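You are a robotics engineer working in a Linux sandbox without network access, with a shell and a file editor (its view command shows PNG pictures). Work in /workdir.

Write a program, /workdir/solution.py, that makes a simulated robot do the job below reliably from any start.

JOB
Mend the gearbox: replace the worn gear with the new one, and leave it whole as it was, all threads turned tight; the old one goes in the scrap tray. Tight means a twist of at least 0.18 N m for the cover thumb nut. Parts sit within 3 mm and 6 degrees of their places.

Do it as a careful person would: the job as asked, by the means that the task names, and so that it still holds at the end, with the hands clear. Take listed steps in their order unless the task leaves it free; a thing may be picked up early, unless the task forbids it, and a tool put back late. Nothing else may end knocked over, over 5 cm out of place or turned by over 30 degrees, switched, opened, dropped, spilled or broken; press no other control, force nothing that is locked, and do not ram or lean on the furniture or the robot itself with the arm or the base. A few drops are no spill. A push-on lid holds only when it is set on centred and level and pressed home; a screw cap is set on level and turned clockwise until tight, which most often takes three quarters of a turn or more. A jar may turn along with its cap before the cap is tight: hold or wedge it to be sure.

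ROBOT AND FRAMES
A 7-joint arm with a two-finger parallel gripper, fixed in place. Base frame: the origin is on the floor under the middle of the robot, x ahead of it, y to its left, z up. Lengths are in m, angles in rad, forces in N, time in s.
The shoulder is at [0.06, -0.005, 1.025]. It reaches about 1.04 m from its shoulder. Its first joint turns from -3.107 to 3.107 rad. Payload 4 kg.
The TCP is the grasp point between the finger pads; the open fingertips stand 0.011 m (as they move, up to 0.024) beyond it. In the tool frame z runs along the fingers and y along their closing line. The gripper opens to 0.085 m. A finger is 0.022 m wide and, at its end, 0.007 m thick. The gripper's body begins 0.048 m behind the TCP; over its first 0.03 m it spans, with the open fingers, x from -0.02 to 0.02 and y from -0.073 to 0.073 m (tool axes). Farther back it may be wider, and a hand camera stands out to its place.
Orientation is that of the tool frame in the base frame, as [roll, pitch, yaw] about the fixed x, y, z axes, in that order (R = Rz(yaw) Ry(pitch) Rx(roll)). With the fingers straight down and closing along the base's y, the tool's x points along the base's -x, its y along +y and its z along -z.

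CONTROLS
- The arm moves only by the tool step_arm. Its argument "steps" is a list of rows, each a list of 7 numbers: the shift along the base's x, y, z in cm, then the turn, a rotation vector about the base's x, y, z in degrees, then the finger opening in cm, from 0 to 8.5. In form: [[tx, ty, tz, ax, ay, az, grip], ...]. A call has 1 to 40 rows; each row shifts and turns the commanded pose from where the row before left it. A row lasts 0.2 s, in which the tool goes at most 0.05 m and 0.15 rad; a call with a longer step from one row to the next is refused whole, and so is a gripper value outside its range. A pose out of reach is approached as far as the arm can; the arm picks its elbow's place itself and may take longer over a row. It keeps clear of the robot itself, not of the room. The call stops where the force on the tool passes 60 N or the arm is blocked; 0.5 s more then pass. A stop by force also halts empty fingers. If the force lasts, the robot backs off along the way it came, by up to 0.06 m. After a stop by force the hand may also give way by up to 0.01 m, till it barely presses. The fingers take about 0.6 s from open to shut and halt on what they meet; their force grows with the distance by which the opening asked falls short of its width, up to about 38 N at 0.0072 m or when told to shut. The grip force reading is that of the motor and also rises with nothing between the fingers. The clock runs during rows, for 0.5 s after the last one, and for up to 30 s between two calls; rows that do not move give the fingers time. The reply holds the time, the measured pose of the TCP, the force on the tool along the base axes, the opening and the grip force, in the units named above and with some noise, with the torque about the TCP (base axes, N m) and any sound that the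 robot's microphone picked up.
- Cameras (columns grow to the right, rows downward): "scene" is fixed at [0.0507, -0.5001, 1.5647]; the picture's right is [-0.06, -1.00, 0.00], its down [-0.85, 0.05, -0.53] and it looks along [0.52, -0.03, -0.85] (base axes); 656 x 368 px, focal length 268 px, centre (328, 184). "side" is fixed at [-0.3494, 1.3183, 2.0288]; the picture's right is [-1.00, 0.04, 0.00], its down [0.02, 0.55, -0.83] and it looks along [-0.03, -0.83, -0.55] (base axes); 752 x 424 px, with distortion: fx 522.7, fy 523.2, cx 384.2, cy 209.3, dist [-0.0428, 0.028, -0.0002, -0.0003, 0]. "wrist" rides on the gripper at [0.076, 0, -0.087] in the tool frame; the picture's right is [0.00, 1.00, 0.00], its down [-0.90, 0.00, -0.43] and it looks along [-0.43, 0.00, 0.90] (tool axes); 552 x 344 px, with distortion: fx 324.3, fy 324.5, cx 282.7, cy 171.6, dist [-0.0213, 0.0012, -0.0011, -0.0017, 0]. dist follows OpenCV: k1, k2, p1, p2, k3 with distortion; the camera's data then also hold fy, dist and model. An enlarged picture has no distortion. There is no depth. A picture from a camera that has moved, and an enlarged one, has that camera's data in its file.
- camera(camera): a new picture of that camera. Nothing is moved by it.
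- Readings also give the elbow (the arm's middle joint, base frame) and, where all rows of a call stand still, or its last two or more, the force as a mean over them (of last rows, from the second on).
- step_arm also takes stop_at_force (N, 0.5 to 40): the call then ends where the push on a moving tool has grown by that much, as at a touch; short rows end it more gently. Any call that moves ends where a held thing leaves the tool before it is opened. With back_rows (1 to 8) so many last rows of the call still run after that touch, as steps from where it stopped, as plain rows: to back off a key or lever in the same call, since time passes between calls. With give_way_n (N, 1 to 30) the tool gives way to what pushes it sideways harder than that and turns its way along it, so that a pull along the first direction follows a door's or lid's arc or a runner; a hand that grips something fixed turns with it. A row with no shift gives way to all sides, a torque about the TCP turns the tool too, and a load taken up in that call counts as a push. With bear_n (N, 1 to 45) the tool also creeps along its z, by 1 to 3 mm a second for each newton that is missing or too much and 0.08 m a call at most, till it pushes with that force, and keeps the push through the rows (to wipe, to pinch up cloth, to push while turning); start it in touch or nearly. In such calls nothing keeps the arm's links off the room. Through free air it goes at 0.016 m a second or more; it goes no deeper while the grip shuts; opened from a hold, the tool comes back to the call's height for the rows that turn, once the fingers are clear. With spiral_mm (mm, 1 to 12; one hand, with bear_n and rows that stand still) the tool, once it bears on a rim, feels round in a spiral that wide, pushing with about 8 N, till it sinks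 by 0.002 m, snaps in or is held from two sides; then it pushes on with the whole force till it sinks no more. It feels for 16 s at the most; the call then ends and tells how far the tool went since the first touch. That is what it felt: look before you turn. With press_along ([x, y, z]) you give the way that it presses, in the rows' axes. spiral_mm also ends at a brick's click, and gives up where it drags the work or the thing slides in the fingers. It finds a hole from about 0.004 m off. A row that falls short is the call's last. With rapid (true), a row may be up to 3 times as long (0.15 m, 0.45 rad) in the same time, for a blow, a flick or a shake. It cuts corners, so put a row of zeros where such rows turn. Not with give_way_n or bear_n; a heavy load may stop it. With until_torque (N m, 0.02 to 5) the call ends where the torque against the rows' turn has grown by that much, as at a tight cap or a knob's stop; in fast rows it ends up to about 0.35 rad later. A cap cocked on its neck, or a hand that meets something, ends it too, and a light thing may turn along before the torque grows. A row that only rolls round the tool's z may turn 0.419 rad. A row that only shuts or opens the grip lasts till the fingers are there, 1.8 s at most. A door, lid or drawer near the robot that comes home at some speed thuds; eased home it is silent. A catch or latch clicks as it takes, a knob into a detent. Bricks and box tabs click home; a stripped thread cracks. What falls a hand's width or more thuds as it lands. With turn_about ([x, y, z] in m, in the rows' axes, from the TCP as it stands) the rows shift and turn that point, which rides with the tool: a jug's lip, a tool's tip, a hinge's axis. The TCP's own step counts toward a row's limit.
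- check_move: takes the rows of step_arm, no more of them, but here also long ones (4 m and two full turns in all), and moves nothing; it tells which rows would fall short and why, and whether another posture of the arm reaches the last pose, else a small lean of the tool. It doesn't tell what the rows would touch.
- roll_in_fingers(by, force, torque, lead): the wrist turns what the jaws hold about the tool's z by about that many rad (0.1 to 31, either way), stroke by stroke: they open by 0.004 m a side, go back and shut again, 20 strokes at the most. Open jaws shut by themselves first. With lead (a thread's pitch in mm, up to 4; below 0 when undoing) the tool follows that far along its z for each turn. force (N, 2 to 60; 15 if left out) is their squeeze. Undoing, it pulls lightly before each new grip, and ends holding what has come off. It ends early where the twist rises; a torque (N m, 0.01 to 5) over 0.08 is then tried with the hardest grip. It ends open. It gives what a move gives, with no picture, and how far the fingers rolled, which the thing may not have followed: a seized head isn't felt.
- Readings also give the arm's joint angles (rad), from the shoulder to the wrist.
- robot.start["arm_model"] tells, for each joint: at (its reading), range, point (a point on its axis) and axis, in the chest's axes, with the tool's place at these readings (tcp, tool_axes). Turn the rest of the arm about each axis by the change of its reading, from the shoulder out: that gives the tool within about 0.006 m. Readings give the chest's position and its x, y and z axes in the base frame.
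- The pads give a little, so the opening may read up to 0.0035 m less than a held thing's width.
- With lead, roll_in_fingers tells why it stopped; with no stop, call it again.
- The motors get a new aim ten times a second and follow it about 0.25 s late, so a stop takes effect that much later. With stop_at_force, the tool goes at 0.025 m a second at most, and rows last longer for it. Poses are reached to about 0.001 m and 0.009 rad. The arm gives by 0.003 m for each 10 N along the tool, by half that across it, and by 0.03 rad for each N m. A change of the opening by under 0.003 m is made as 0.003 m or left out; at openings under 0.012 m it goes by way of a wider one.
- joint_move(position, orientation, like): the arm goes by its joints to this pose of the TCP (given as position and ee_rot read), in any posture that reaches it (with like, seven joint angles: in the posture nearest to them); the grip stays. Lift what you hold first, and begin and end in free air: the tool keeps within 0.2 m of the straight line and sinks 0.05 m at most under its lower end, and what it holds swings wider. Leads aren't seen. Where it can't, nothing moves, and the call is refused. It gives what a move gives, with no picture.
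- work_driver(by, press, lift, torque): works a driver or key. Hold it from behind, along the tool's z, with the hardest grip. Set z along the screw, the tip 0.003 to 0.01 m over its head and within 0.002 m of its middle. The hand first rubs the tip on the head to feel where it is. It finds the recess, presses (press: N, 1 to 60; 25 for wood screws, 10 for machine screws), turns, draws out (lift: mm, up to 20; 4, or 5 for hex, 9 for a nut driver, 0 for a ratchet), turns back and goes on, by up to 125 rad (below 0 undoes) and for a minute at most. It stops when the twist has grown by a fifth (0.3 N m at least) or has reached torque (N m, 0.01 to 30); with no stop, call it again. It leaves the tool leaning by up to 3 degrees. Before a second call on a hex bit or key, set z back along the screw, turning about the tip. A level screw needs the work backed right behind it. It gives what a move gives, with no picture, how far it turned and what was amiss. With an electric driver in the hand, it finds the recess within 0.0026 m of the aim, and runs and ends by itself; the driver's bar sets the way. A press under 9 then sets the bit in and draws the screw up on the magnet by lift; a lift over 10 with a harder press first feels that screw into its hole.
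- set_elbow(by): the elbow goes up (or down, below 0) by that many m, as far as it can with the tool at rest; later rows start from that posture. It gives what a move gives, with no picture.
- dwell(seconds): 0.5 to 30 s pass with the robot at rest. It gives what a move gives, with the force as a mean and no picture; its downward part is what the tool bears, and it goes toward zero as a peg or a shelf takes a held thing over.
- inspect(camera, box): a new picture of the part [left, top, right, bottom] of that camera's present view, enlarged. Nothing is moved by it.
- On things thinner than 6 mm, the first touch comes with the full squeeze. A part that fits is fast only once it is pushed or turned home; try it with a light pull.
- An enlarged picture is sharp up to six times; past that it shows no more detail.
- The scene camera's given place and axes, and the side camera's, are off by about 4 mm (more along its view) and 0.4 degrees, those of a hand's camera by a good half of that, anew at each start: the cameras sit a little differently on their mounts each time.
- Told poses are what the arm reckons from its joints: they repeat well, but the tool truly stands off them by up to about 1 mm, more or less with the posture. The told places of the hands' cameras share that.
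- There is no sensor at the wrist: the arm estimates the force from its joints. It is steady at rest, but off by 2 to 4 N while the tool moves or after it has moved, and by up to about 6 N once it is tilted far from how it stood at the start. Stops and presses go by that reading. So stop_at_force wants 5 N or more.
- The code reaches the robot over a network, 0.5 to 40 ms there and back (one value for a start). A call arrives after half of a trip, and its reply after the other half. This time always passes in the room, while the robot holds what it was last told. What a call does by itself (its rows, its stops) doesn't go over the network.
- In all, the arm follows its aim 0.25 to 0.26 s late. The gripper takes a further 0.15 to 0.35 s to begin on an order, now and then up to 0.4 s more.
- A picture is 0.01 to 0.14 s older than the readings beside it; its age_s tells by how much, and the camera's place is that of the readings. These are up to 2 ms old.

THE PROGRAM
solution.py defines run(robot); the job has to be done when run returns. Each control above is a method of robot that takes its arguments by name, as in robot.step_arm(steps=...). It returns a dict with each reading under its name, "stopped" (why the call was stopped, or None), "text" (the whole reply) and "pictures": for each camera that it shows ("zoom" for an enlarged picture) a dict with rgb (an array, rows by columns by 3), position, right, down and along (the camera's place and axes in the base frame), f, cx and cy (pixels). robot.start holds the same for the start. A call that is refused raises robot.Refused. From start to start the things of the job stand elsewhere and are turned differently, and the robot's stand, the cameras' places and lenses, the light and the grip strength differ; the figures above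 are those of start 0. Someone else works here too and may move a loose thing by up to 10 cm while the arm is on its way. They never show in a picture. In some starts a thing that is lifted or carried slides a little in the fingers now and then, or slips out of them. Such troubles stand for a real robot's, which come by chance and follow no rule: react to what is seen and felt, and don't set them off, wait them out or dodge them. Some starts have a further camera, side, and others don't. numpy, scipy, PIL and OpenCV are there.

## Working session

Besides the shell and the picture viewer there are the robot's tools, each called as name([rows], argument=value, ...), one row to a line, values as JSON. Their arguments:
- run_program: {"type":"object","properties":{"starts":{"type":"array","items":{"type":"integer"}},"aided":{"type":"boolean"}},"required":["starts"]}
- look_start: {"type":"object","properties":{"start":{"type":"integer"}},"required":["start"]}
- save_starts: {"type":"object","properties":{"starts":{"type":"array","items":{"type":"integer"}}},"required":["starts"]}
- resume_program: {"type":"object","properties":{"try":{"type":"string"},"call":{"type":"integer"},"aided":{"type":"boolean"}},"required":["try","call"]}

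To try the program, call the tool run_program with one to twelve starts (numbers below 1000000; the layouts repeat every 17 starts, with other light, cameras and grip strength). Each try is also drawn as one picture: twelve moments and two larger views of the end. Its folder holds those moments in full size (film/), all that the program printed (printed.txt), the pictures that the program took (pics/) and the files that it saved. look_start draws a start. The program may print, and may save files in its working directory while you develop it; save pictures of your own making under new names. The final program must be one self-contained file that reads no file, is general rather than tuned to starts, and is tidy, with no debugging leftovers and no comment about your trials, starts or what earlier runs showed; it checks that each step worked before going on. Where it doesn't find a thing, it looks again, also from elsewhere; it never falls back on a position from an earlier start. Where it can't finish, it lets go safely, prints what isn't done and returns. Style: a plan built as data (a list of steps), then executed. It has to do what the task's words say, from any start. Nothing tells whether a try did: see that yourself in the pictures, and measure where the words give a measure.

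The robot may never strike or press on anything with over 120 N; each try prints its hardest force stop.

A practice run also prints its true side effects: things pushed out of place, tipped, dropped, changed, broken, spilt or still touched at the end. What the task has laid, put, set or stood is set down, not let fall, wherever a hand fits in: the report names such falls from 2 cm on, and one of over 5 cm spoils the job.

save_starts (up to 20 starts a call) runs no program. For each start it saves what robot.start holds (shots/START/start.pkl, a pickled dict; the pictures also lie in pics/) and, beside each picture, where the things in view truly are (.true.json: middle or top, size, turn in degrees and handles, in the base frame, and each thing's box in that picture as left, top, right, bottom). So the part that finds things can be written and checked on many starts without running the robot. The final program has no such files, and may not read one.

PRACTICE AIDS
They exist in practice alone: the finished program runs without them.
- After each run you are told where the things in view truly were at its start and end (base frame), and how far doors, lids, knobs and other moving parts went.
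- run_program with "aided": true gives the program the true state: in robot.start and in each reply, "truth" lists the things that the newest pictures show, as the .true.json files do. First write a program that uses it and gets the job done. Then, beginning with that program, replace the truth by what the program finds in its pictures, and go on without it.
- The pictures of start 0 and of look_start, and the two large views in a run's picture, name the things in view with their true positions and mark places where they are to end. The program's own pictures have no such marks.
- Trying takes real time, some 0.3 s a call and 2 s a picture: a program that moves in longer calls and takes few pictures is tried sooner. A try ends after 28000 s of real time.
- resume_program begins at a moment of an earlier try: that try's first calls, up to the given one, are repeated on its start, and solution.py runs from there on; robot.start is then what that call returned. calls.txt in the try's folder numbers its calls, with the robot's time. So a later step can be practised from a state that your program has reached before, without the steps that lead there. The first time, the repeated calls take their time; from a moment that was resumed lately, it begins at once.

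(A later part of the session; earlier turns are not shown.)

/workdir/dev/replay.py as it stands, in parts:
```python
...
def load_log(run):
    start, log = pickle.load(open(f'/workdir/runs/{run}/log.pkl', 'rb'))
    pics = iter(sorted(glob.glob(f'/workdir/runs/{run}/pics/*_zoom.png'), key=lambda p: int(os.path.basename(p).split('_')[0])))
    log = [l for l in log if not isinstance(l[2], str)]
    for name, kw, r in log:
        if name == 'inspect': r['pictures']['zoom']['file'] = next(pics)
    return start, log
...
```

run_program(starts=[1000,1001,1002,1003,1004,1005,1006,1007,1008,1009,1010,1011], aided=false)

```text
start 1000: the program ran to its end; ended at 821 s after 349 calls; force stops 0; side effects: none; picture: runs/025_start1000/film.png
truly, at the start (base frame, m): ice cream churn middle [0.389, -0.547, 0.827], turned -135.0 degrees; new gear middle [0.555, -0.261, 0.764], turned -144.0 degrees; green double gear middle [0.354, -0.583, 0.877], turned -135.0 degrees; brass drive pinion middle [0.393, -0.592, 0.897], turned -135.0 degrees; clear gear cover middle [0.384, -0.547, 0.907], turned -135.0 degrees; orange spacer collar middle [0.393, -0.592, 0.907], turned -135.0 degrees; red churn crank middle [0.417, -0.568, 0.934], turned -135.0 degrees; cover thumb nut middle [0.424, -0.495, 0.909], turned -135.0 degrees; cover thumb nut middle [0.327, -0.533, 0.909], turned -135.0 degrees; black crank cap middle [0.394, -0.592, 0.933], turned -135.0 degrees; worn gear middle [0.389, -0.547, 0.874], turned -135.0 degrees; icream scrap top [0.119, -0.707, 0.752], turned -109.0 degrees
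truly, at the end (base frame, m): ice cream churn middle [0.388, -0.547, 0.827], turned -135.0 degrees; new gear middle [0.388, -0.547, 0.874], turned -132.0 degrees; green double gear middle [0.353, -0.582, 0.877], turned -116.0 degrees; brass drive pinion middle [0.392, -0.592, 0.897], turned -135.0 degrees; clear gear cover middle [0.383, -0.546, 0.907], turned -135.0 degrees; orange spacer collar middle [0.392, -0.592, 0.907], turned -135.0 degrees; red churn crank middle [0.416, -0.569, 0.935], turned -136.0 degrees; cover thumb nut middle [0.424, -0.495, 0.909], turned -176.0 degrees; cover thumb nut middle [0.326, -0.533, 0.909], turned 132.0 degrees; black crank cap middle [0.392, -0.592, 0.932], turned -136.0 degrees; worn gear middle [0.119, -0.71, 0.764], turned -164.0 degrees; icream scrap top [0.119, -0.707, 0.752], turned -109.0 degrees; churn leaflet middle [0.587, -0.745, 0.881], turned -135.0 degrees
Done: look the work over
Done: pull off the cap
Done: lift off the crank
Done: lift off the collar
Done: unscrew the front thumb nut
Done: unscrew the left thumb nut
Done: lift off the cover
Done: take out the pinion
Done: take out the green gear
Done: lay the worn gear in the scrap tray
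Done: fit the new gear
green gear: stopped in row 4: the held thing left the tool; the commanded pose is now the measured one
Done: fit the green gear
Done: fit the pinion
Done: fit the cover
left thumb nut: stopped in row 2: the held thing left the tool; the commanded pose is now the measured one
Done: screw the left thumb nut tight
Done: screw the front thumb nut tight
Done: fit the collar
Done: fit the crank
Done: press on the cap
Done: true up the crank
Done: check the scrap tray
Done: check the gearbox

start 1001: the program ran to its end; ended at 826 s after 348 calls; force stops 0; side effects: none; picture: runs/025_start1001/film.png
truly, at the start (base frame, m): ice cream churn middle [0.424, -0.441, 0.827], turned -135.0 degrees; new gear middle [0.591, -0.177, 0.764], turned -133.0 degrees; green double gear middle [0.389, -0.477, 0.877], turned -135.0 degrees; brass drive pinion middle [0.428, -0.486, 0.897], turned -135.0 degrees; clear gear cover middle [0.419, -0.44, 0.907], turned -135.0 degrees; orange spacer collar middle [0.429, -0.486, 0.907], turned -135.0 degrees; red churn crank middle [0.453, -0.462, 0.934], turned -135.0 degrees; cover thumb nut middle [0.46, -0.389, 0.909], turned -135.0 degrees; cover thumb nut middle [0.362, -0.427, 0.909], turned -135.0 degrees; black crank cap middle [0.429, -0.486, 0.933], turned -135.0 degrees; worn gear middle [0.424, -0.441, 0.874], turned -135.0 degrees; icream scrap top [0.191, -0.575, 0.752], turned -137.0 degrees
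truly, at the end (base frame, m): ice cream churn middle [0.425, -0.441, 0.827], turned -135.0 degrees; new gear middle [0.425, -0.441, 0.874], turned -136.0 degrees; green double gear middle [0.389, -0.476, 0.877], turned -134.0 degrees; brass drive pinion middle [0.428, -0.486, 0.897], turned -138.0 degrees; clear gear cover middle [0.42, -0.44, 0.907], turned -135.0 degrees; orange spacer collar middle [0.428, -0.486, 0.907], turned -134.0 degrees; red churn crank middle [0.453, -0.463, 0.934], turned -138.0 degrees; cover thumb nut middle [0.46, -0.389, 0.909], turned 41.0 degrees; cover thumb nut middle [0.362, -0.426, 0.909], turned -79.0 degrees; black crank cap middle [0.429, -0.485, 0.933], turned -135.0 degrees; worn gear middle [0.191, -0.576, 0.764], turned -170.0 degrees; icream scrap top [0.191, -0.575, 0.752], turned -137.0 degrees; churn leaflet middle [0.622, -0.639, 0.881], turned -135.0 degrees; scrap tray middle [0.191, -0.575, 0.756], turned -137.0 degrees; blue spares tray middle [0.598, -0.184, 0.756], turned -133.0 degrees
Done: look the work over
Done: pull off the cap
Done: lift off the crank
Done: lift off the collar
Done: unscrew the front thumb nut
Done: unscrew the left thumb nut
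Done: lift off the cover
Done: take out the pinion
Done: take out the green gear
Done: lay the worn gear in the scrap tray
Done: fit the new gear
Done: fit the green gear
Done: fit the pinion
Done: fit the cover
Done: screw the left thumb nut tight
front thumb nut: its thread does not take
Done: screw the front thumb nut tight
Done: fit the collar
Done: fit the crank
Done: press on the cap
Done: true up the crank
Done: check the scrap tray
Done: check the gearbox

start 1002: the program ran to its end; ended at 778 s after 336 calls; force stops 0; side effects: none; picture: runs/025_start1002/film.png
truly, at the start (base frame, m): ice cream churn middle [0.495, -0.441, 0.827], turned -135.0 degrees; new gear middle [0.63, -0.204, 0.764], turned -129.0 degrees; green double gear middle [0.46, -0.477, 0.877], turned -135.0 degrees; brass drive pinion middle [0.499, -0.486, 0.897], turned -135.0 degrees; clear gear cover middle [0.49, -0.44, 0.907], turned -135.0 degrees; orange spacer collar middle [0.499, -0.486, 0.907], turned -135.0 degrees; red churn crank middle [0.523, -0.462, 0.934], turned -135.0 degrees; cover thumb nut middle [0.53, -0.389, 0.909], turned -135.0 degrees; cover thumb nut middle [0.433, -0.427, 0.909], turned -135.0 degrees; black crank cap middle [0.5, -0.486, 0.933], turned -135.0 degrees; worn gear middle [0.495, -0.441, 0.874], turned -135.0 degrees; icream scrap top [0.209, -0.603, 0.752], turned -139.0 degrees
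truly, at the end (base frame, m): ice cream churn middle [0.495, -0.441, 0.827], turned -135.0 degrees; new gear middle [0.495, -0.441, 0.874], turned -135.0 degrees; green double gear middle [0.459, -0.476, 0.877], turned -134.0 degrees; brass drive pinion middle [0.499, -0.486, 0.897], turned -135.0 degrees; clear gear cover middle [0.49, -0.44, 0.907], turned -135.0 degrees; orange spacer collar middle [0.499, -0.486, 0.907], turned -133.0 degrees; red churn crank middle [0.523, -0.462, 0.934], turned -136.0 degrees; cover thumb nut middle [0.531, -0.389, 0.909], turned 88.0 degrees; cover thumb nut middle [0.433, -0.427, 0.909], turned 142.0 degrees; black crank cap middle [0.5, -0.486, 0.933], turned -137.0 degrees; worn gear middle [0.209, -0.603, 0.764], turned -166.0 degrees; icream scrap top [0.209, -0.603, 0.752], turned -139.0 degrees; churn leaflet middle [0.693, -0.639, 0.881], turned -135.0 degrees; blue spares tray middle [0.638, -0.21, 0.756], turned -129.0 degrees
Done: look the work over
Done: pull off the cap
Done: lift off the crank
Done: lift off the collar
Done: unscrew the front thumb nut
Done: unscrew the left thumb nut
Done: lift off the cover
Done: take out the pinion
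Done: take out the green gear
Done: lay the worn gear in the scrap tray
Done: fit the new gear
Done: fit the green gear
Done: fit the pinion
Done: fit the cover
Done: screw the left thumb nut tight
Done: screw the front thumb nut tight
Done: fit the collar
Done: fit the crank
Done: press on the cap
Done: true up the crank
Done: check the scrap tray
Done: check the gearbox

start 1003: the program ran to its end; ended at 773 s after 334 calls; force stops 0; side effects: none; picture: runs/025_start1003/film.png
truly, at the start (base frame, m): ice cream churn middle [0.46, -0.477, 0.827], turned -135.0 degrees; new gear middle [0.595, -0.229, 0.764], turned -134.0 degrees; green double gear middle [0.424, -0.512, 0.877], turned -135.0 degrees; brass drive pinion middle [0.464, -0.522, 0.897], turned -135.0 degrees; clear gear cover middle [0.455, -0.476, 0.907], turned -135.0 degrees; orange spacer collar middle [0.464, -0.521, 0.907], turned -135.0 degrees; red churn crank middle [0.488, -0.497, 0.934], turned -135.0 degrees; cover thumb nut middle [0.495, -0.424, 0.909], turned -135.0 degrees; cover thumb nut middle [0.397, -0.462, 0.909], turned -135.0 degrees; black crank cap middle [0.464, -0.521, 0.933], turned -135.0 degrees; worn gear middle [0.46, -0.477, 0.874], turned -135.0 degrees; icream scrap top [0.199, -0.637, 0.752], turned -142.0 degrees
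truly, at the end (base frame, m): ice cream churn middle [0.46, -0.476, 0.827], turned -135.0 degrees; new gear middle [0.46, -0.477, 0.874], turned -135.0 degrees; green double gear middle [0.425, -0.512, 0.877], turned -133.0 degrees; brass drive pinion middle [0.464, -0.522, 0.897], turned -136.0 degrees; clear gear cover middle [0.455, -0.476, 0.907], turned -135.0 degrees; orange spacer collar middle [0.464, -0.522, 0.907], turned -136.0 degrees; red churn crank middle [0.489, -0.498, 0.934], turned -136.0 degrees; cover thumb nut middle [0.495, -0.424, 0.909], turned 60.0 degrees; cover thumb nut middle [0.397, -0.462, 0.909], turned -80.0 degrees; black crank cap middle [0.464, -0.521, 0.933], turned -138.0 degrees; worn gear middle [0.199, -0.64, 0.764], turned -166.0 degrees; icream scrap top [0.199, -0.637, 0.752], turned -142.0 degrees; churn leaflet middle [0.658, -0.674, 0.881], turned -135.0 degrees; blue spares tray middle [0.602, -0.236, 0.756], turned -134.0 degrees; scrap tray middle [0.199, -0.637, 0.756], turned -142.0 degrees
Done: look the work over
Done: pull off the cap
Done: lift off the crank
Done: lift off the collar
Done: unscrew the front thumb nut
Done: unscrew the left thumb nut
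Done: lift off the cover
Done: take out the pinion
Done: take out the green gear
Done: lay the worn gear in the scrap tray
Done: fit the new gear
Done: fit the green gear
Done: fit the pinion
Done: fit the cover
Done: screw the left thumb nut tight
Done: screw the front thumb nut tight
Done: fit the collar
Done: fit the crank
Done: press on the cap
Done: true up the crank
Done: check the scrap tray
Done: check the gearbox

start 1004: the program ran to its end; ended at 759 s after 332 calls; force stops 0; side effects: none; picture: runs/025_start1004/film.png
truly, at the start (base frame, m): ice cream churn middle [0.495, -0.441, 0.827], turned -135.0 degrees; new gear middle [0.651, -0.173, 0.764], turned -132.0 degrees; green double gear middle [0.46, -0.477, 0.877], turned -135.0 degrees; clear gear cover middle [0.49, -0.441, 0.907], turned -135.0 degrees; orange spacer collar middle [0.499, -0.486, 0.907], turned -135.0 degrees; red churn crank middle [0.523, -0.462, 0.934], turned -135.0 degrees; cover thumb nut middle [0.53, -0.389, 0.909], turned -135.0 degrees; cover thumb nut middle [0.433, -0.427, 0.909], turned -135.0 degrees; black crank cap middle [0.5, -0.486, 0.933], turned -135.0 degrees; worn gear middle [0.495, -0.441, 0.874], turned -135.0 degrees; icream scrap top [0.269, -0.592, 0.752], turned -136.0 degrees
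truly, at the end (base frame, m): ice cream churn middle [0.494, -0.441, 0.827], turned -135.0 degrees; new gear middle [0.494, -0.441, 0.874], turned -136.0 degrees; green double gear middle [0.459, -0.476, 0.877], turned -134.0 degrees; brass drive pinion middle [0.497, -0.486, 0.897], turned -135.0 degrees; clear gear cover middle [0.488, -0.44, 0.907], turned -135.0 degrees; orange spacer collar middle [0.497, -0.487, 0.907], turned -134.0 degrees; red churn crank middle [0.521, -0.462, 0.935], turned -135.0 degrees; cover thumb nut middle [0.53, -0.389, 0.909], turned 135.0 degrees; cover thumb nut middle [0.432, -0.426, 0.909], turned -153.0 degrees; black crank cap middle [0.497, -0.486, 0.932], turned -136.0 degrees; worn gear middle [0.27, -0.593, 0.764], turned -166.0 degrees; icream scrap top [0.269, -0.592, 0.752], turned -136.0 degrees; churn leaflet middle [0.693, -0.639, 0.881], turned -135.0 degrees; scrap tray middle [0.269, -0.592, 0.756], turned -136.0 degrees; blue spares tray middle [0.658, -0.179, 0.756], turned -132.0 degrees
Done: look the work over
Done: pull off the cap
Done: lift off the crank
Done: lift off the collar
Done: unscrew the front thumb nut
Done: unscrew the left thumb nut
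Done: lift off the cover
Done: take out the pinion
Done: take out the green gear
Done: lay the worn gear in the scrap tray
Done: fit the new gear
Done: fit the green gear
Done: fit the pinion
Done: fit the cover
Done: screw the left thumb nut tight
Done: screw the front thumb nut tight
Done: fit the collar
Done: fit the crank
Done: press on the cap
Done: true up the crank
Done: check the scrap tray
Done: check the gearbox

start 1005: the program ran to its end; ended at 780 s after 335 calls; force stops 0; side effects: none; picture: runs/025_start1005/film.png
truly, at the start (base frame, m): ice cream churn middle [0.424, -0.512, 0.827], turned -135.0 degrees; new gear middle [0.556, -0.27, 0.764], turned -148.0 degrees; green double gear middle [0.389, -0.547, 0.877], turned -135.0 degrees; brass drive pinion middle [0.428, -0.557, 0.897], turned -135.0 degrees; clear gear cover middle [0.419, -0.511, 0.907], turned -135.0 degrees; orange spacer collar middle [0.429, -0.557, 0.907], turned -135.0 degrees; red churn crank middle [0.453, -0.533, 0.934], turned -135.0 degrees; cover thumb nut middle [0.46, -0.46, 0.909], turned -135.0 degrees; cover thumb nut middle [0.362, -0.498, 0.909], turned -135.0 degrees; black crank cap middle [0.429, -0.556, 0.933], turned -135.0 degrees; worn gear middle [0.424, -0.512, 0.874], turned -135.0 degrees; icream scrap top [0.131, -0.686, 0.752], turned -139.0 degrees
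truly, at the end (base frame, m): ice cream churn middle [0.425, -0.513, 0.827], turned -135.0 degrees; new gear middle [0.425, -0.513, 0.874], turned -125.0 degrees; green double gear middle [0.389, -0.548, 0.877], turned -133.0 degrees; brass drive pinion middle [0.428, -0.558, 0.897], turned -136.0 degrees; clear gear cover middle [0.42, -0.513, 0.907], turned -135.0 degrees; orange spacer collar middle [0.428, -0.558, 0.907], turned -135.0 degrees; red churn crank middle [0.452, -0.535, 0.935], turned -136.0 degrees; cover thumb nut middle [0.46, -0.46, 0.909], turned -171.0 degrees; cover thumb nut middle [0.363, -0.498, 0.909], turned -143.0 degrees; black crank cap middle [0.428, -0.558, 0.932], turned -136.0 degrees; worn gear middle [0.132, -0.686, 0.764], turned -164.0 degrees; icream scrap top [0.131, -0.686, 0.752], turned -139.0 degrees; churn leaflet middle [0.622, -0.71, 0.881], turned -135.0 degrees; blue spares tray middle [0.561, -0.278, 0.756], turned -148.0 degrees
Done: look the work over
Done: pull off the cap
Done: lift off the crank
Done: lift off the collar
Done: unscrew the front thumb nut
Done: unscrew the left thumb nut
Done: lift off the cover
Done: take out the pinion
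Done: take out the green gear
Done: lay the worn gear in the scrap tray
Done: fit the new gear
Done: fit the green gear
Done: fit the pinion
Done: fit the cover
Done: screw the left thumb nut tight
Done: screw the front thumb nut tight
Done: fit the collar
Done: fit the crank
Done: press on the cap
Done: true up the crank
Done: check the scrap tray
Done: check the gearbox

start 1006: the program ran to its end; ended at 767 s after 337 calls; force stops 0; side effects: none; picture: runs/025_start1006/film.png
truly, at the start (base frame, m): ice cream churn middle [0.424, -0.512, 0.827], turned -135.0 degrees; new gear middle [0.603, -0.226, 0.764], turned -129.0 degrees; green double gear middle [0.389, -0.547, 0.877], turned -135.0 degrees; brass drive pinion middle [0.428, -0.557, 0.897], turned -135.0 degrees; clear gear cover middle [0.419, -0.511, 0.907], turned -135.0 degrees; orange spacer collar middle [0.429, -0.557, 0.907], turned -135.0 degrees; red churn crank middle [0.453, -0.533, 0.934], turned -135.0 degrees; cover thumb nut middle [0.46, -0.46, 0.909], turned -135.0 degrees; cover thumb nut middle [0.362, -0.498, 0.909], turned -135.0 degrees; black crank cap middle [0.429, -0.556, 0.933], turned -135.0 degrees; worn gear middle [0.424, -0.512, 0.874], turned -135.0 degrees; icream scrap top [0.183, -0.657, 0.752], turned -152.0 degrees; blue spares tray middle [0.611, -0.233, 0.756], turned -129.0 degrees
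truly, at the end (base frame, m): ice cream churn middle [0.426, -0.512, 0.827], turned -136.0 degrees; new gear middle [0.426, -0.513, 0.874], turned -136.0 degrees; green double gear middle [0.39, -0.547, 0.877], turned -135.0 degrees; brass drive pinion middle [0.429, -0.558, 0.897], turned -136.0 degrees; clear gear cover middle [0.421, -0.512, 0.907], turned -136.0 degrees; orange spacer collar middle [0.429, -0.558, 0.907], turned -136.0 degrees; red churn crank middle [0.454, -0.534, 0.934], turned -136.0 degrees; cover thumb nut middle [0.462, -0.461, 0.909], turned 53.0 degrees; cover thumb nut middle [0.364, -0.497, 0.909], turned 135.0 degrees; black crank cap middle [0.429, -0.557, 0.933], turned -137.0 degrees; worn gear middle [0.184, -0.657, 0.764], turned -165.0 degrees; icream scrap top [0.183, -0.657, 0.752], turned -152.0 degrees; churn leaflet middle [0.622, -0.71, 0.881], turned -135.0 degrees; scrap tray middle [0.183, -0.657, 0.756], turned -152.0 degrees
Done: look the work over
Done: pull off the cap
Done: lift off the crank
Done: lift off the collar
Done: unscrew the front thumb nut
Done: unscrew the left thumb nut
Done: lift off the cover
Done: take out the pinion
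Done: take out the green gear
Done: lay the worn gear in the scrap tray
Done: fit the new gear
Done: fit the green gear
Done: fit the pinion
Done: fit the cover
Done: screw the left thumb nut tight
Done: screw the front thumb nut tight
Done: fit the collar
Done: fit the crank
Done: press on the cap
Done: true up the crank
Done: check the scrap tray
Done: check the gearbox

start 1007: the program ran to its end; ended at 771 s after 335 calls; force stops 0; side effects: none; picture: runs/025_start1007/film.png
truly, at the start (base frame, m): ice cream churn middle [0.354, -0.441, 0.827], turned -135.0 degrees; new gear middle [0.492, -0.19, 0.764], turned -132.0 degrees; green double gear middle [0.318, -0.477, 0.877], turned -135.0 degrees; brass drive pinion middle [0.357, -0.486, 0.897], turned -135.0 degrees; clear gear cover middle [0.349, -0.44, 0.907], turned -135.0 degrees; orange spacer collar middle [0.358, -0.486, 0.907], turned -135.0 degrees; red churn crank middle [0.382, -0.462, 0.934], turned -135.0 degrees; cover thumb nut middle [0.389, -0.389, 0.909], turned -135.0 degrees; cover thumb nut middle [0.291, -0.427, 0.909], turned -135.0 degrees; black crank cap middle [0.358, -0.486, 0.933], turned -135.0 degrees; worn gear middle [0.354, -0.441, 0.874], turned -135.0 degrees; icream scrap top [0.123, -0.587, 0.752], turned -134.0 degrees
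truly, at the end (base frame, m): ice cream churn middle [0.354, -0.441, 0.827], turned -135.0 degrees; new gear middle [0.353, -0.441, 0.874], turned -136.0 degrees; green double gear middle [0.318, -0.477, 0.877], turned -135.0 degrees; brass drive pinion middle [0.357, -0.487, 0.897], turned -135.0 degrees; clear gear cover middle [0.348, -0.441, 0.907], turned -135.0 degrees; orange spacer collar middle [0.357, -0.487, 0.907], turned -162.0 degrees; red churn crank middle [0.382, -0.462, 0.934], turned -135.0 degrees; cover thumb nut middle [0.389, -0.389, 0.909], turned 82.0 degrees; cover thumb nut middle [0.291, -0.427, 0.909], turned 105.0 degrees; black crank cap middle [0.358, -0.486, 0.933], turned -134.0 degrees; worn gear middle [0.123, -0.587, 0.764], turned -162.0 degrees; icream scrap top [0.123, -0.587, 0.752], turned -134.0 degrees; churn leaflet middle [0.551, -0.639, 0.881], turned -135.0 degrees; scrap tray middle [0.123, -0.587, 0.756], turned -134.0 degrees; blue spares tray middle [0.499, -0.197, 0.756], turned -132.0 degrees
Done: look the work over
Done: pull off the cap
Done: lift off the crank
Done: lift off the collar
Done: unscrew the front thumb nut
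Done: unscrew the left thumb nut
Done: lift off the cover
Done: take out the pinion
Done: take out the green gear
Done: lay the worn gear in the scrap tray
Done: fit the new gear
Done: fit the green gear
Done: fit the pinion
Done: fit the cover
Done: screw the left thumb nut tight
Done: screw the front thumb nut tight
Done: fit the collar
Done: fit the crank
Done: press on the cap
Done: true up the crank
Done: check the scrap tray
Done: check the gearbox

start 1008: the program ran to its end; ended at 802 s after 338 calls; force stops 0; side effects: none; picture: runs/025_start1008/film.png
truly, at the start (base frame, m): ice cream churn middle [0.53, -0.476, 0.827], turned -135.0 degrees; new gear middle [0.661, -0.219, 0.764], turned -133.0 degrees; green double gear middle [0.495, -0.512, 0.877], turned -135.0 degrees; brass drive pinion middle [0.534, -0.522, 0.897], turned -135.0 degrees; clear gear cover middle [0.525, -0.476, 0.907], turned -135.0 degrees; orange spacer collar middle [0.535, -0.521, 0.907], turned -135.0 degrees; red churn crank middle [0.559, -0.497, 0.934], turned -135.0 degrees; cover thumb nut middle [0.566, -0.424, 0.909], turned -135.0 degrees; cover thumb nut middle [0.468, -0.462, 0.909], turned -135.0 degrees; black crank cap middle [0.535, -0.521, 0.933], turned -135.0 degrees; worn gear middle [0.53, -0.476, 0.874], turned -135.0 degrees; icream scrap top [0.272, -0.64, 0.752], turned -139.0 degrees; blue spares tray middle [0.669, -0.226, 0.756], turned -133.0 degrees
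truly, at the end (base frame, m): ice cream churn middle [0.532, -0.478, 0.827], turned -135.0 degrees; new gear middle [0.532, -0.478, 0.874], turned -135.0 degrees; green double gear middle [0.496, -0.514, 0.877], turned -135.0 degrees; brass drive pinion middle [0.535, -0.524, 0.897], turned -136.0 degrees; clear gear cover middle [0.527, -0.479, 0.907], turned -135.0 degrees; orange spacer collar middle [0.535, -0.524, 0.907], turned -137.0 degrees; red churn crank middle [0.559, -0.5, 0.935], turned -136.0 degrees; cover thumb nut middle [0.567, -0.426, 0.909], turned 83.0 degrees; cover thumb nut middle [0.469, -0.464, 0.909], turned 143.0 degrees; black crank cap middle [0.536, -0.524, 0.932], turned -127.0 degrees; worn gear middle [0.272, -0.64, 0.764], turned -166.0 degrees; icream scrap top [0.272, -0.64, 0.752], turned -139.0 degrees; churn leaflet middle [0.728, -0.674, 0.881], turned -135.0 degrees; blue spares tray middle [0.669, -0.226, 0.756], turned -133.0 degrees; scrap tray middle [0.272, -0.64, 0.756], turned -139.0 degrees
Done: look the work over
Done: pull off the cap
Done: lift off the crank
Done: lift off the collar
Done: unscrew the front thumb nut
Done: unscrew the left thumb nut
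Done: lift off the cover
Done: take out the pinion
Done: take out the green gear
Done: lay the worn gear in the scrap tray
Done: fit the new gear
Done: fit the green gear
Done: fit the pinion
Done: fit the cover
Done: screw the left thumb nut tight
Done: screw the front thumb nut tight
Done: fit the collar
Done: fit the crank
Done: press on the cap
Done: true up the crank
Done: check the scrap tray
Done: check the gearbox

start 1009: the program ran to its end; ended at 769 s after 335 calls; force stops 0; side effects: none; picture: runs/025_start1009/film.png
truly, at the start (base frame, m): ice cream churn middle [0.424, -0.441, 0.827], turned -135.0 degrees; new gear middle [0.586, -0.175, 0.764], turned -137.0 degrees; green double gear middle [0.389, -0.477, 0.877], turned -135.0 degrees; brass drive pinion middle [0.428, -0.486, 0.897], turned -135.0 degrees; clear gear cover middle [0.419, -0.44, 0.907], turned -135.0 degrees; orange spacer collar middle [0.429, -0.486, 0.907], turned -135.0 degrees; red churn crank middle [0.453, -0.462, 0.934], turned -135.0 degrees; cover thumb nut middle [0.46, -0.389, 0.909], turned -135.0 degrees; cover thumb nut middle [0.362, -0.427, 0.909], turned -135.0 degrees; black crank cap middle [0.429, -0.486, 0.933], turned -135.0 degrees; worn gear middle [0.424, -0.441, 0.874], turned -135.0 degrees; icream scrap top [0.159, -0.597, 0.752], turned -125.0 degrees; scrap tray middle [0.159, -0.597, 0.756], turned -125.0 degrees
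truly, at the end (base frame, m): ice cream churn middle [0.424, -0.442, 0.827], turned -136.0 degrees; new gear middle [0.424, -0.442, 0.874], turned -138.0 degrees; green double gear middle [0.388, -0.477, 0.877], turned -134.0 degrees; brass drive pinion middle [0.427, -0.487, 0.897], turned -136.0 degrees; clear gear cover middle [0.42, -0.441, 0.907], turned -136.0 degrees; orange spacer collar middle [0.427, -0.487, 0.907], turned -136.0 degrees; red churn crank middle [0.452, -0.462, 0.934], turned -136.0 degrees; cover thumb nut middle [0.46, -0.39, 0.909], turned 57.0 degrees; cover thumb nut middle [0.362, -0.427, 0.909], turned 156.0 degrees; black crank cap middle [0.428, -0.486, 0.933], turned -137.0 degrees; worn gear middle [0.159, -0.597, 0.764], turned -166.0 degrees; icream scrap top [0.159, -0.597, 0.752], turned -125.0 degrees; churn leaflet middle [0.622, -0.639, 0.881], turned -135.0 degrees; scrap tray middle [0.159, -0.597, 0.756], turned -125.0 degrees; blue spares tray middle [0.593, -0.182, 0.756], turned -137.0 degrees
Done: look the work over
Done: pull off the cap
Done: lift off the crank
Done: lift off the collar
Done: unscrew the front thumb nut
Done: unscrew the left thumb nut
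Done: lift off the cover
Done: take out the pinion
Done: take out the green gear
Done: lay the worn gear in the scrap tray
Done: fit the new gear
Done: fit the green gear
Done: fit the pinion
Done: fit the cover
Done: screw the left thumb nut tight
Done: screw the front thumb nut tight
Done: fit the collar
Done: fit the crank
Done: press on the cap
Done: true up the crank
Done: check the scrap tray
Done: check the gearbox

start 1010: the program ran to its end; ended at 791 s after 336 calls; force stops 0; side effects: none; picture: runs/025_start1010/film.png
truly, at the start (base frame, m): ice cream churn middle [0.53, -0.406, 0.827], turned -135.0 degrees; new gear middle [0.663, -0.149, 0.764], turned -147.0 degrees; green double gear middle [0.495, -0.441, 0.877], turned -135.0 degrees; brass drive pinion middle [0.534, -0.451, 0.897], turned -135.0 degrees; clear gear cover middle [0.525, -0.405, 0.907], turned -135.0 degrees; orange spacer collar middle [0.535, -0.451, 0.907], turned -135.0 degrees; red churn crank middle [0.559, -0.427, 0.934], turned -135.0 degrees; cover thumb nut middle [0.566, -0.354, 0.909], turned -135.0 degrees; cover thumb nut middle [0.468, -0.392, 0.909], turned -135.0 degrees; black crank cap middle [0.535, -0.45, 0.933], turned -135.0 degrees; worn gear middle [0.53, -0.406, 0.874], turned -135.0 degrees; icream scrap top [0.254, -0.587, 0.752], turned -118.0 degrees
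truly, at the end (base frame, m): ice cream churn middle [0.53, -0.406, 0.827], turned -135.0 degrees; new gear middle [0.531, -0.406, 0.874], turned -136.0 degrees; green double gear middle [0.495, -0.441, 0.877], turned -134.0 degrees; brass drive pinion middle [0.534, -0.451, 0.897], turned -136.0 degrees; clear gear cover middle [0.525, -0.404, 0.907], turned -135.0 degrees; orange spacer collar middle [0.534, -0.451, 0.907], turned -126.0 degrees; red churn crank middle [0.559, -0.427, 0.934], turned -137.0 degrees; cover thumb nut middle [0.566, -0.354, 0.909], turned 140.0 degrees; cover thumb nut middle [0.468, -0.392, 0.909], turned -147.0 degrees; black crank cap middle [0.535, -0.45, 0.933], turned -136.0 degrees; worn gear middle [0.254, -0.59, 0.764], turned -168.0 degrees; icream scrap top [0.254, -0.587, 0.752], turned -118.0 degrees; churn leaflet middle [0.728, -0.604, 0.881], turned -135.0 degrees; blue spares tray middle [0.668, -0.157, 0.756], turned -147.0 degrees
Done: look the work over
Done: pull off the cap
Done: lift off the crank
Done: lift off the collar
Done: unscrew the front thumb nut
Done: unscrew the left thumb nut
Done: lift off the cover
Done: take out the pinion
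Done: take out the green gear
Done: lay the worn gear in the scrap tray
Done: fit the new gear
Done: fit the green gear
Done: fit the pinion
Done: fit the cover
Done: screw the left thumb nut tight
Done: screw the front thumb nut tight
Done: fit the collar
Done: fit the crank
Done: press on the cap
Done: true up the crank
Done: check the scrap tray
Done: check the gearbox

start 1011: the program ran to its end; ended at 990 s after 398 calls; force stops 0; side effects: none; picture: runs/025_start1011/film.png
truly, at the start (base frame, m): ice cream churn middle [0.354, -0.441, 0.827], turned -135.0 degrees; new gear middle [0.505, -0.173, 0.764], turned -152.0 degrees; green double gear middle [0.318, -0.477, 0.877], turned -135.0 degrees; brass drive pinion middle [0.357, -0.486, 0.897], turned -135.0 degrees; clear gear cover middle [0.349, -0.44, 0.907], turned -135.0 degrees; orange spacer collar middle [0.358, -0.486, 0.907], turned -135.0 degrees; red churn crank middle [0.382, -0.462, 0.934], turned -135.0 degrees; cover thumb nut middle [0.389, -0.389, 0.909], turned -135.0 degrees; cover thumb nut middle [0.291, -0.427, 0.909], turned -135.0 degrees; black crank cap middle [0.358, -0.486, 0.933], turned -135.0 degrees; worn gear middle [0.354, -0.441, 0.874], turned -135.0 degrees; icream scrap top [0.102, -0.611, 0.752], turned -138.0 degrees
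truly, at the end (base frame, m): ice cream churn middle [0.354, -0.441, 0.827], turned -135.0 degrees; new gear middle [0.354, -0.441, 0.874], turned -136.0 degrees; green double gear middle [0.319, -0.477, 0.877], turned -134.0 degrees; brass drive pinion middle [0.358, -0.487, 0.897], turned -136.0 degrees; clear gear cover middle [0.35, -0.441, 0.907], turned -135.0 degrees; orange spacer collar middle [0.358, -0.487, 0.907], turned -146.0 degrees; red churn crank middle [0.382, -0.463, 0.934], turned -136.0 degrees; cover thumb nut middle [0.389, -0.389, 0.909], turned -146.0 degrees; cover thumb nut middle [0.292, -0.427, 0.909], turned 162.0 degrees; black crank cap middle [0.358, -0.486, 0.932], turned -134.0 degrees; worn gear middle [0.101, -0.613, 0.764], turned -150.0 degrees; icream scrap top [0.102, -0.611, 0.752], turned -138.0 degrees; churn leaflet middle [0.551, -0.639, 0.881], turned -135.0 degrees; blue spares tray middle [0.509, -0.182, 0.756], turned -152.0 degrees; scrap tray middle [0.102, -0.611, 0.756], turned -138.0 degrees
Done: look the work over
Done: pull off the cap
Done: lift off the crank
Done: lift off the collar
Done: unscrew the front thumb nut
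Done: unscrew the left thumb nut
Done: lift off the cover
pinion: something lies in its way
pinion: something lies in its way
pinion: it is not where it was put
Done: take out the pinion
Done: take out the green gear
Done: lay the worn gear in the scrap tray
Done: fit the new gear
Done: fit the green gear
Done: fit the pinion
Done: fit the cover
left thumb nut: stopped in row 4: the held thing left the tool; the commanded pose is now the measured one
left thumb nut: stopped in row 4: the held thing left the tool; the commanded pose is now the measured one
Done: screw the left thumb nut tight
Done: screw the front thumb nut tight
Done: fit the collar
Done: fit the crank
Done: press on the cap
Done: true up the crank
Done: check the scrap tray
Done: check the gearbox
```

```bash
cd /workdir; ls runs/025_start1011; ls runs/025_start1011/pics | wc -l; head -c 900 runs/025_start1011/calls.txt; echo; echo ...; cat dev/calls.py | head -30
```

```text
calls.txt
film
film.png
pics
printed.txt
solution.py
268
1 0.1 s inspect
2 5.3 s step_arm
3 5.3 s inspect
4 11.5 s step_arm
5 11.5 s inspect
6 14.4 s step_arm
7 14.5 s inspect
8 19.8 s step_arm
9 19.8 s inspect
10 19.9 s inspect
11 29.0 s step_arm
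12 29.0 s inspect
13 31.0 s step_arm
14 31.1 s inspect
15 32.0 s inspect
16 33.1 s inspect
17 41.9 s inspect
18 46.2 s step_arm
19 46.3 s inspect
20 47.4 s inspect
21 51.8 s step_arm
22 51.8 s inspect
23 52.0 s inspect
24 55.4 s step_arm
25 56.5 s step_arm
26 59.2 s step_arm
27 65.4 s step_arm
28 65.4 s inspect
29 67.0 s step_arm
30 68.8 s step_arm
31 70.7 s step_arm
32 70.7 s inspect
33 74.7 s step_arm
34 74.7 s inspect
35 75.0 s inspect
36 78.0 s step_arm
37 79.2 s step_arm
38 81.4 s step_arm
39 87.1 s step_arm
40 87.1 s inspect
41 88.8 s step_arm
42 90.7 s step_arm
43 93.2 s step_arm
44 93.2 s inspect
45 97.0 s step_arm
46 97.1 s inspect
47 97.3 s inspect
48 100.0 s step_arm
49 101.6 s step_arm
50
...
"""calls.py RUN n n n ... : montage of the pictures of these calls"""
import sys; sys.path.insert(0,'/workdir/dev')
from replay import *
start,log=load_log(sys.argv[1]); ims=[]
for n in sys.argv[2:]:
    im=cv2.resize(cv2.imread(log[int(n)-1][2]['pictures']['zoom']['file']),(460,287),interpolation=cv2.INTER_AREA)
    cv2.putText(im,n,(4,18),0,0.6,(255,255,255),2); ims.append(im)
while len(ims)>3 and len(ims)%3: ims.append(ims[0]*0)
cv2.imwrite('/tmp/a.png',np.vstack([np.hstack(ims[i:i+3]) for i in range(0,len(ims),3)]))
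```

View /workdir/runs/025_start1011/film.png

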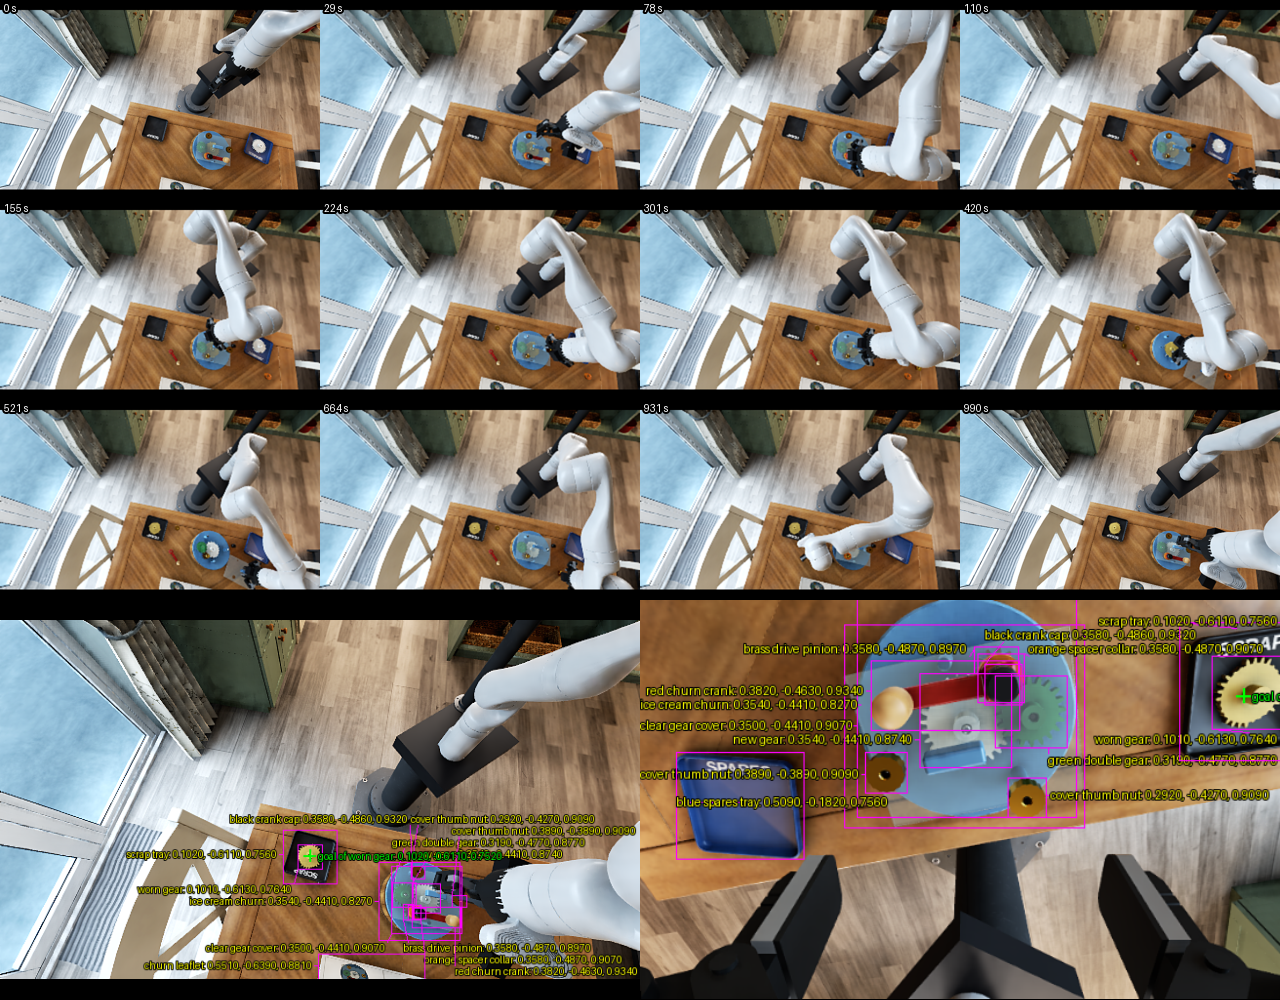

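```bash
cd /workdir; awk '$2>335 && $2<425' runs/025_start1011/calls.txt | awk '{printf "%s:%s:%s ", $1,$2,substr($4,1,1)}'; echo; ls runs/025_start1011/pics | sed -n 85,112p | tr '\n' ' '
```

```text
117:336.5:s 118:338.5:s 119:343.7:s 120:343.8:i 121:345.8:s 122:347.7:s 123:353.2:s 124:353.3:i 125:355.2:s 126:356.9:s 127:358.7:s 128:358.7:i 129:361.0:s 130:364.6:s 131:364.6:i 132:367.6:i 133:368.2:i 134:374.9:s 135:374.9:i 136:377.8:s 137:378.9:s 138:379.9:s 139:387.9:s 140:387.9:i 141:389.6:s 142:391.4:s 143:393.2:s 144:393.2:i 145:397.5:s 146:397.5:i 147:397.7:i 148:400.4:s 149:401.9:s 150:403.8:s 151:409.4:s 152:409.4:i 153:411.1:s 154:413.0:s 155:415.5:s 156:415.5:i 157:419.8:s 158:419.8:i 159:419.9:i 160:422.9:s 161:424.0:s 
146_zoom.json 146_zoom.png 150_zoom.json 150_zoom.png 155_zoom.json 155_zoom.png 159_zoom.json 159_zoom.png 162_zoom.json 162_zoom.png 163_zoom.json 163_zoom.png 164_zoom.json 164_zoom.png 167_zoom.json 167_zoom.png 172_zoom.json 172_zoom.png 176_zoom.json 176_zoom.png 179_zoom.json 179_zoom.png 180_zoom.json 180_zoom.png 185_zoom.json 185_zoom.png 189_zoom.json 189_zoom.png 
```

```bash
cd /workdir; cat > dev/pics.py <<'EOF'
"""pics.py RUN n n n ... : montage of the pictures of these calls (runs without hooks)"""
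import sys,glob,cv2,numpy as np
run=sys.argv[1]
calls=[int(l.split()[0]) for l in open(f'/workdir/runs/{run}/calls.txt') if 'inspect' in l]
files=sorted(f for f in glob.glob(f'/workdir/runs/{run}/pics/*_zoom.png'))
assert len(calls)==len(files),(len(calls),len(files))
ims=[]
for n in sys.argv[2:]:
    im=cv2.resize(cv2.imread(files[calls.index(int(n))]),(400,250),interpolation=cv2.INTER_AREA)
    cv2.putText(im,n,(4,18),0,0.6,(255,255,255),2); ims.append(im)
while len(ims)>3 and len(ims)%3: ims.append(ims[0]*0)
cv2.imwrite('/tmp/a.png',np.vstack([np.hstack(ims[i:i+3]) for i in range(0,len(ims),3)]))
EOF
awk '$2>315 && $2<340' runs/025_start1011/calls.txt | awk '{printf "%s:%s:%s ", $1,$2,substr($4,1,1)}'; echo; python dev/pics.py 025_start1011 $(awk '$2>318 && $2<394 && $4=="inspect"{print $1}' runs/025_start1011/calls.txt | tail -12)
```

```text
107:317.8:s 108:317.8:i 109:322.0:s 110:322.0:i 111:322.2:i 112:325.2:s 113:326.3:s 114:328.0:s 115:334.8:s 116:334.8:i 117:336.5:s 118:338.5:s 
```

View /tmp/a.png

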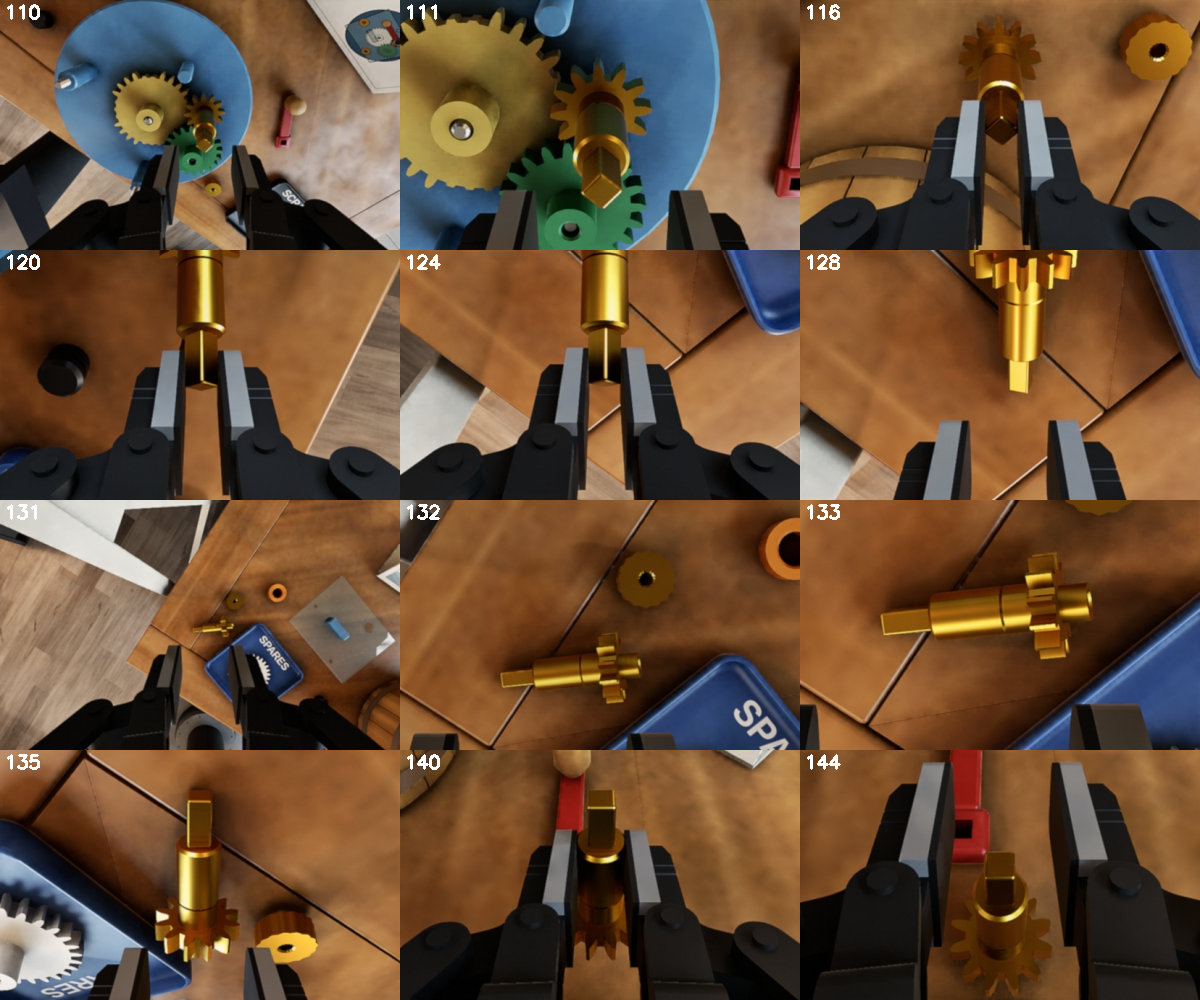

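```bash
cd /workdir; cat dev/replay.py | head -50; cat dev/t_see2.py | head -40; grep -h "see_held" runs/02[34]_start*/trace.txt | awk '{ if ($4=="False" || $0 ~ /\[0\.[0-9]+, 0/) print }' | tr -s ' ' | cut -c1-170 | wc -l
```

```text
"""replay(run, upto, code): runs the code of that run against its logged replies, stops before call `upto`; gives (G, mechanic, nextview fn)"""
import sys, glob, pickle, types, os, io, contextlib
sys.path.insert(0, '/workdir/dev')
from lib import *
class Stop(BaseException): pass
def load_log(run):
    start, log = pickle.load(open(f'/workdir/runs/{run}/log.pkl', 'rb'))
    pics = iter(sorted(glob.glob(f'/workdir/runs/{run}/pics/*_zoom.png'), key=lambda p: int(os.path.basename(p).split('_')[0])))
    log = [l for l in log if not isinstance(l[2], str)]
    for name, kw, r in log:
        if name == 'inspect': r['pictures']['zoom']['file'] = next(pics)
    return start, log
def with_rgb(r):
    r = dict(r)
    r['pictures'] = {c: dict(p, rgb=cv2.imread(p['file'])[..., ::-1].copy()) for c, p in r['pictures'].items()}
    return r
class Robot:
    class Refused(Exception): pass
    def __init__(s, run, upto): s.start, s.log = load_log(run); s.n, s.upto = 0, upto
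    def __getattr__(s, name):
        def call(**kw):
            if s.n >= s.upto or s.n >= len(s.log): raise Stop()
            nm, _, r = s.log[s.n]; s.n += 1
            assert nm == name, (s.n, nm, name)
            return with_rgb(r)
        return call
def replay(run, upto):
    m = types.ModuleType('sol'); sys.modules['sol'] = m; G = m.__dict__
    src = open(f'/workdir/runs/{run.split("_")[0]}_solution.py').read()
    exec(compile(src, 'sol', 'exec'), G)
    rb = Robot(run, upto); os.chdir('/tmp')
    try:
        with contextlib.redirect_stdout(io.StringIO()): G['run'](rb)
    except Stop: pass
    os.chdir('/workdir'); rb.upto = 10**9
    return G, G['_S']['m'], rb
"""t_see2.py GLOB [filters]: summary of see / see_held with the current code against the truth; lists outliers"""
import sys; sys.path.insert(0,'/workdir/dev')
from harvest import *
G=load_src('a_head','b_solids','c_things','d_vision','e_arm','f_world'); globals().update({k:v for k,v in G.items() if k not in('run','replay')})
G=G['fit'].__globals__
runs=[os.path.basename(r) for g in sys.argv[1].split(',') for r in sorted(glob.glob('runs/'+g))]; want=sys.argv[2:]
M=[]; f0=G['fit']
def f1(*a,**k):
    r=f0(*a,**k); M.append(round(r[1],2)); return r
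G['fit']=f1
rows={}; bad=[]
for run in runs:
    if not os.path.exists(f'runs/{run}/cases.pkl'): continue
    last=None; seen={}
    for rec,w in cases(G,run):
        key=(rec['name'].split()[-1],rec['kind'])
        if want and not all(any(y in rec['name']+' '+rec['kind']+'.' for y in x.split('|')) for x in want): continue
        seen[rec['name'],rec['kind']]=seen.get((rec['name'],rec['kind']),0)+1
        if seen[rec['name'],rec['kind']]>5: continue
        t=w.things[rec['name']]; M.clear(); t0=time.time()
        ok=w.see(t,*rec['args']) if rec['kind']=='see' else getattr(w,rec['kind'])()
        P=w.arm.tool@w.in_hand if rec['kind']=='see_held' else t.pose
        tr=truth(rec,rec['name'],apply(P,t.middle))
        if not tr: continue
        e=(apply(P,t.middle)-np.array(tr['centre'])*1000)@w.churn.pose[:3,:3]
        dt=tilt_of(P)-(tr.get('tilt') or 0); dy=wrap(yaw_of(P)-tr['yaw'],t.period or 1)
        rows.setdefault(key,[]).append([max(M),*e,dt,dy,time.time()-t0,0])
        bad.append((key,len(rows[key])-1,f"{run} {rec['n']:3d} {rec['name']} {rec['kind']} {ok} {M[-6:]} err {e} dyaw {dy:.1f} tilt {tilt_of(P):.1f}/{tr.get('tilt')}",ok))
for key in sorted(rows):
    a=np.array(rows[key]); print(f'{key[0]:7s}{key[1]:11s} n {len(a):3d} match min {a[:,0].min():.2f} med {np.median(a[:,0]):.2f} err med {np.median(a[:,1:4],0)} sd {a[:,1:4].std(0)} tilt sd {a[:,4].std():.1f} t {a[:,6].mean():.1f}')
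k=0
for key,i,s,ok in bad:
    a=np.array(rows[key]); d=a[i,1:4]-np.median(a[:,1:4],0)
    if ok is False or a[i,0]<0.5 or abs(d).max()>2 or abs(a[i,4])>2.5 or abs(a[i,5])>2.5:
        k+=1
        if k<=int(os.environ.get('N',25)): print('  ',s)
print(k,'outliers')
6
```

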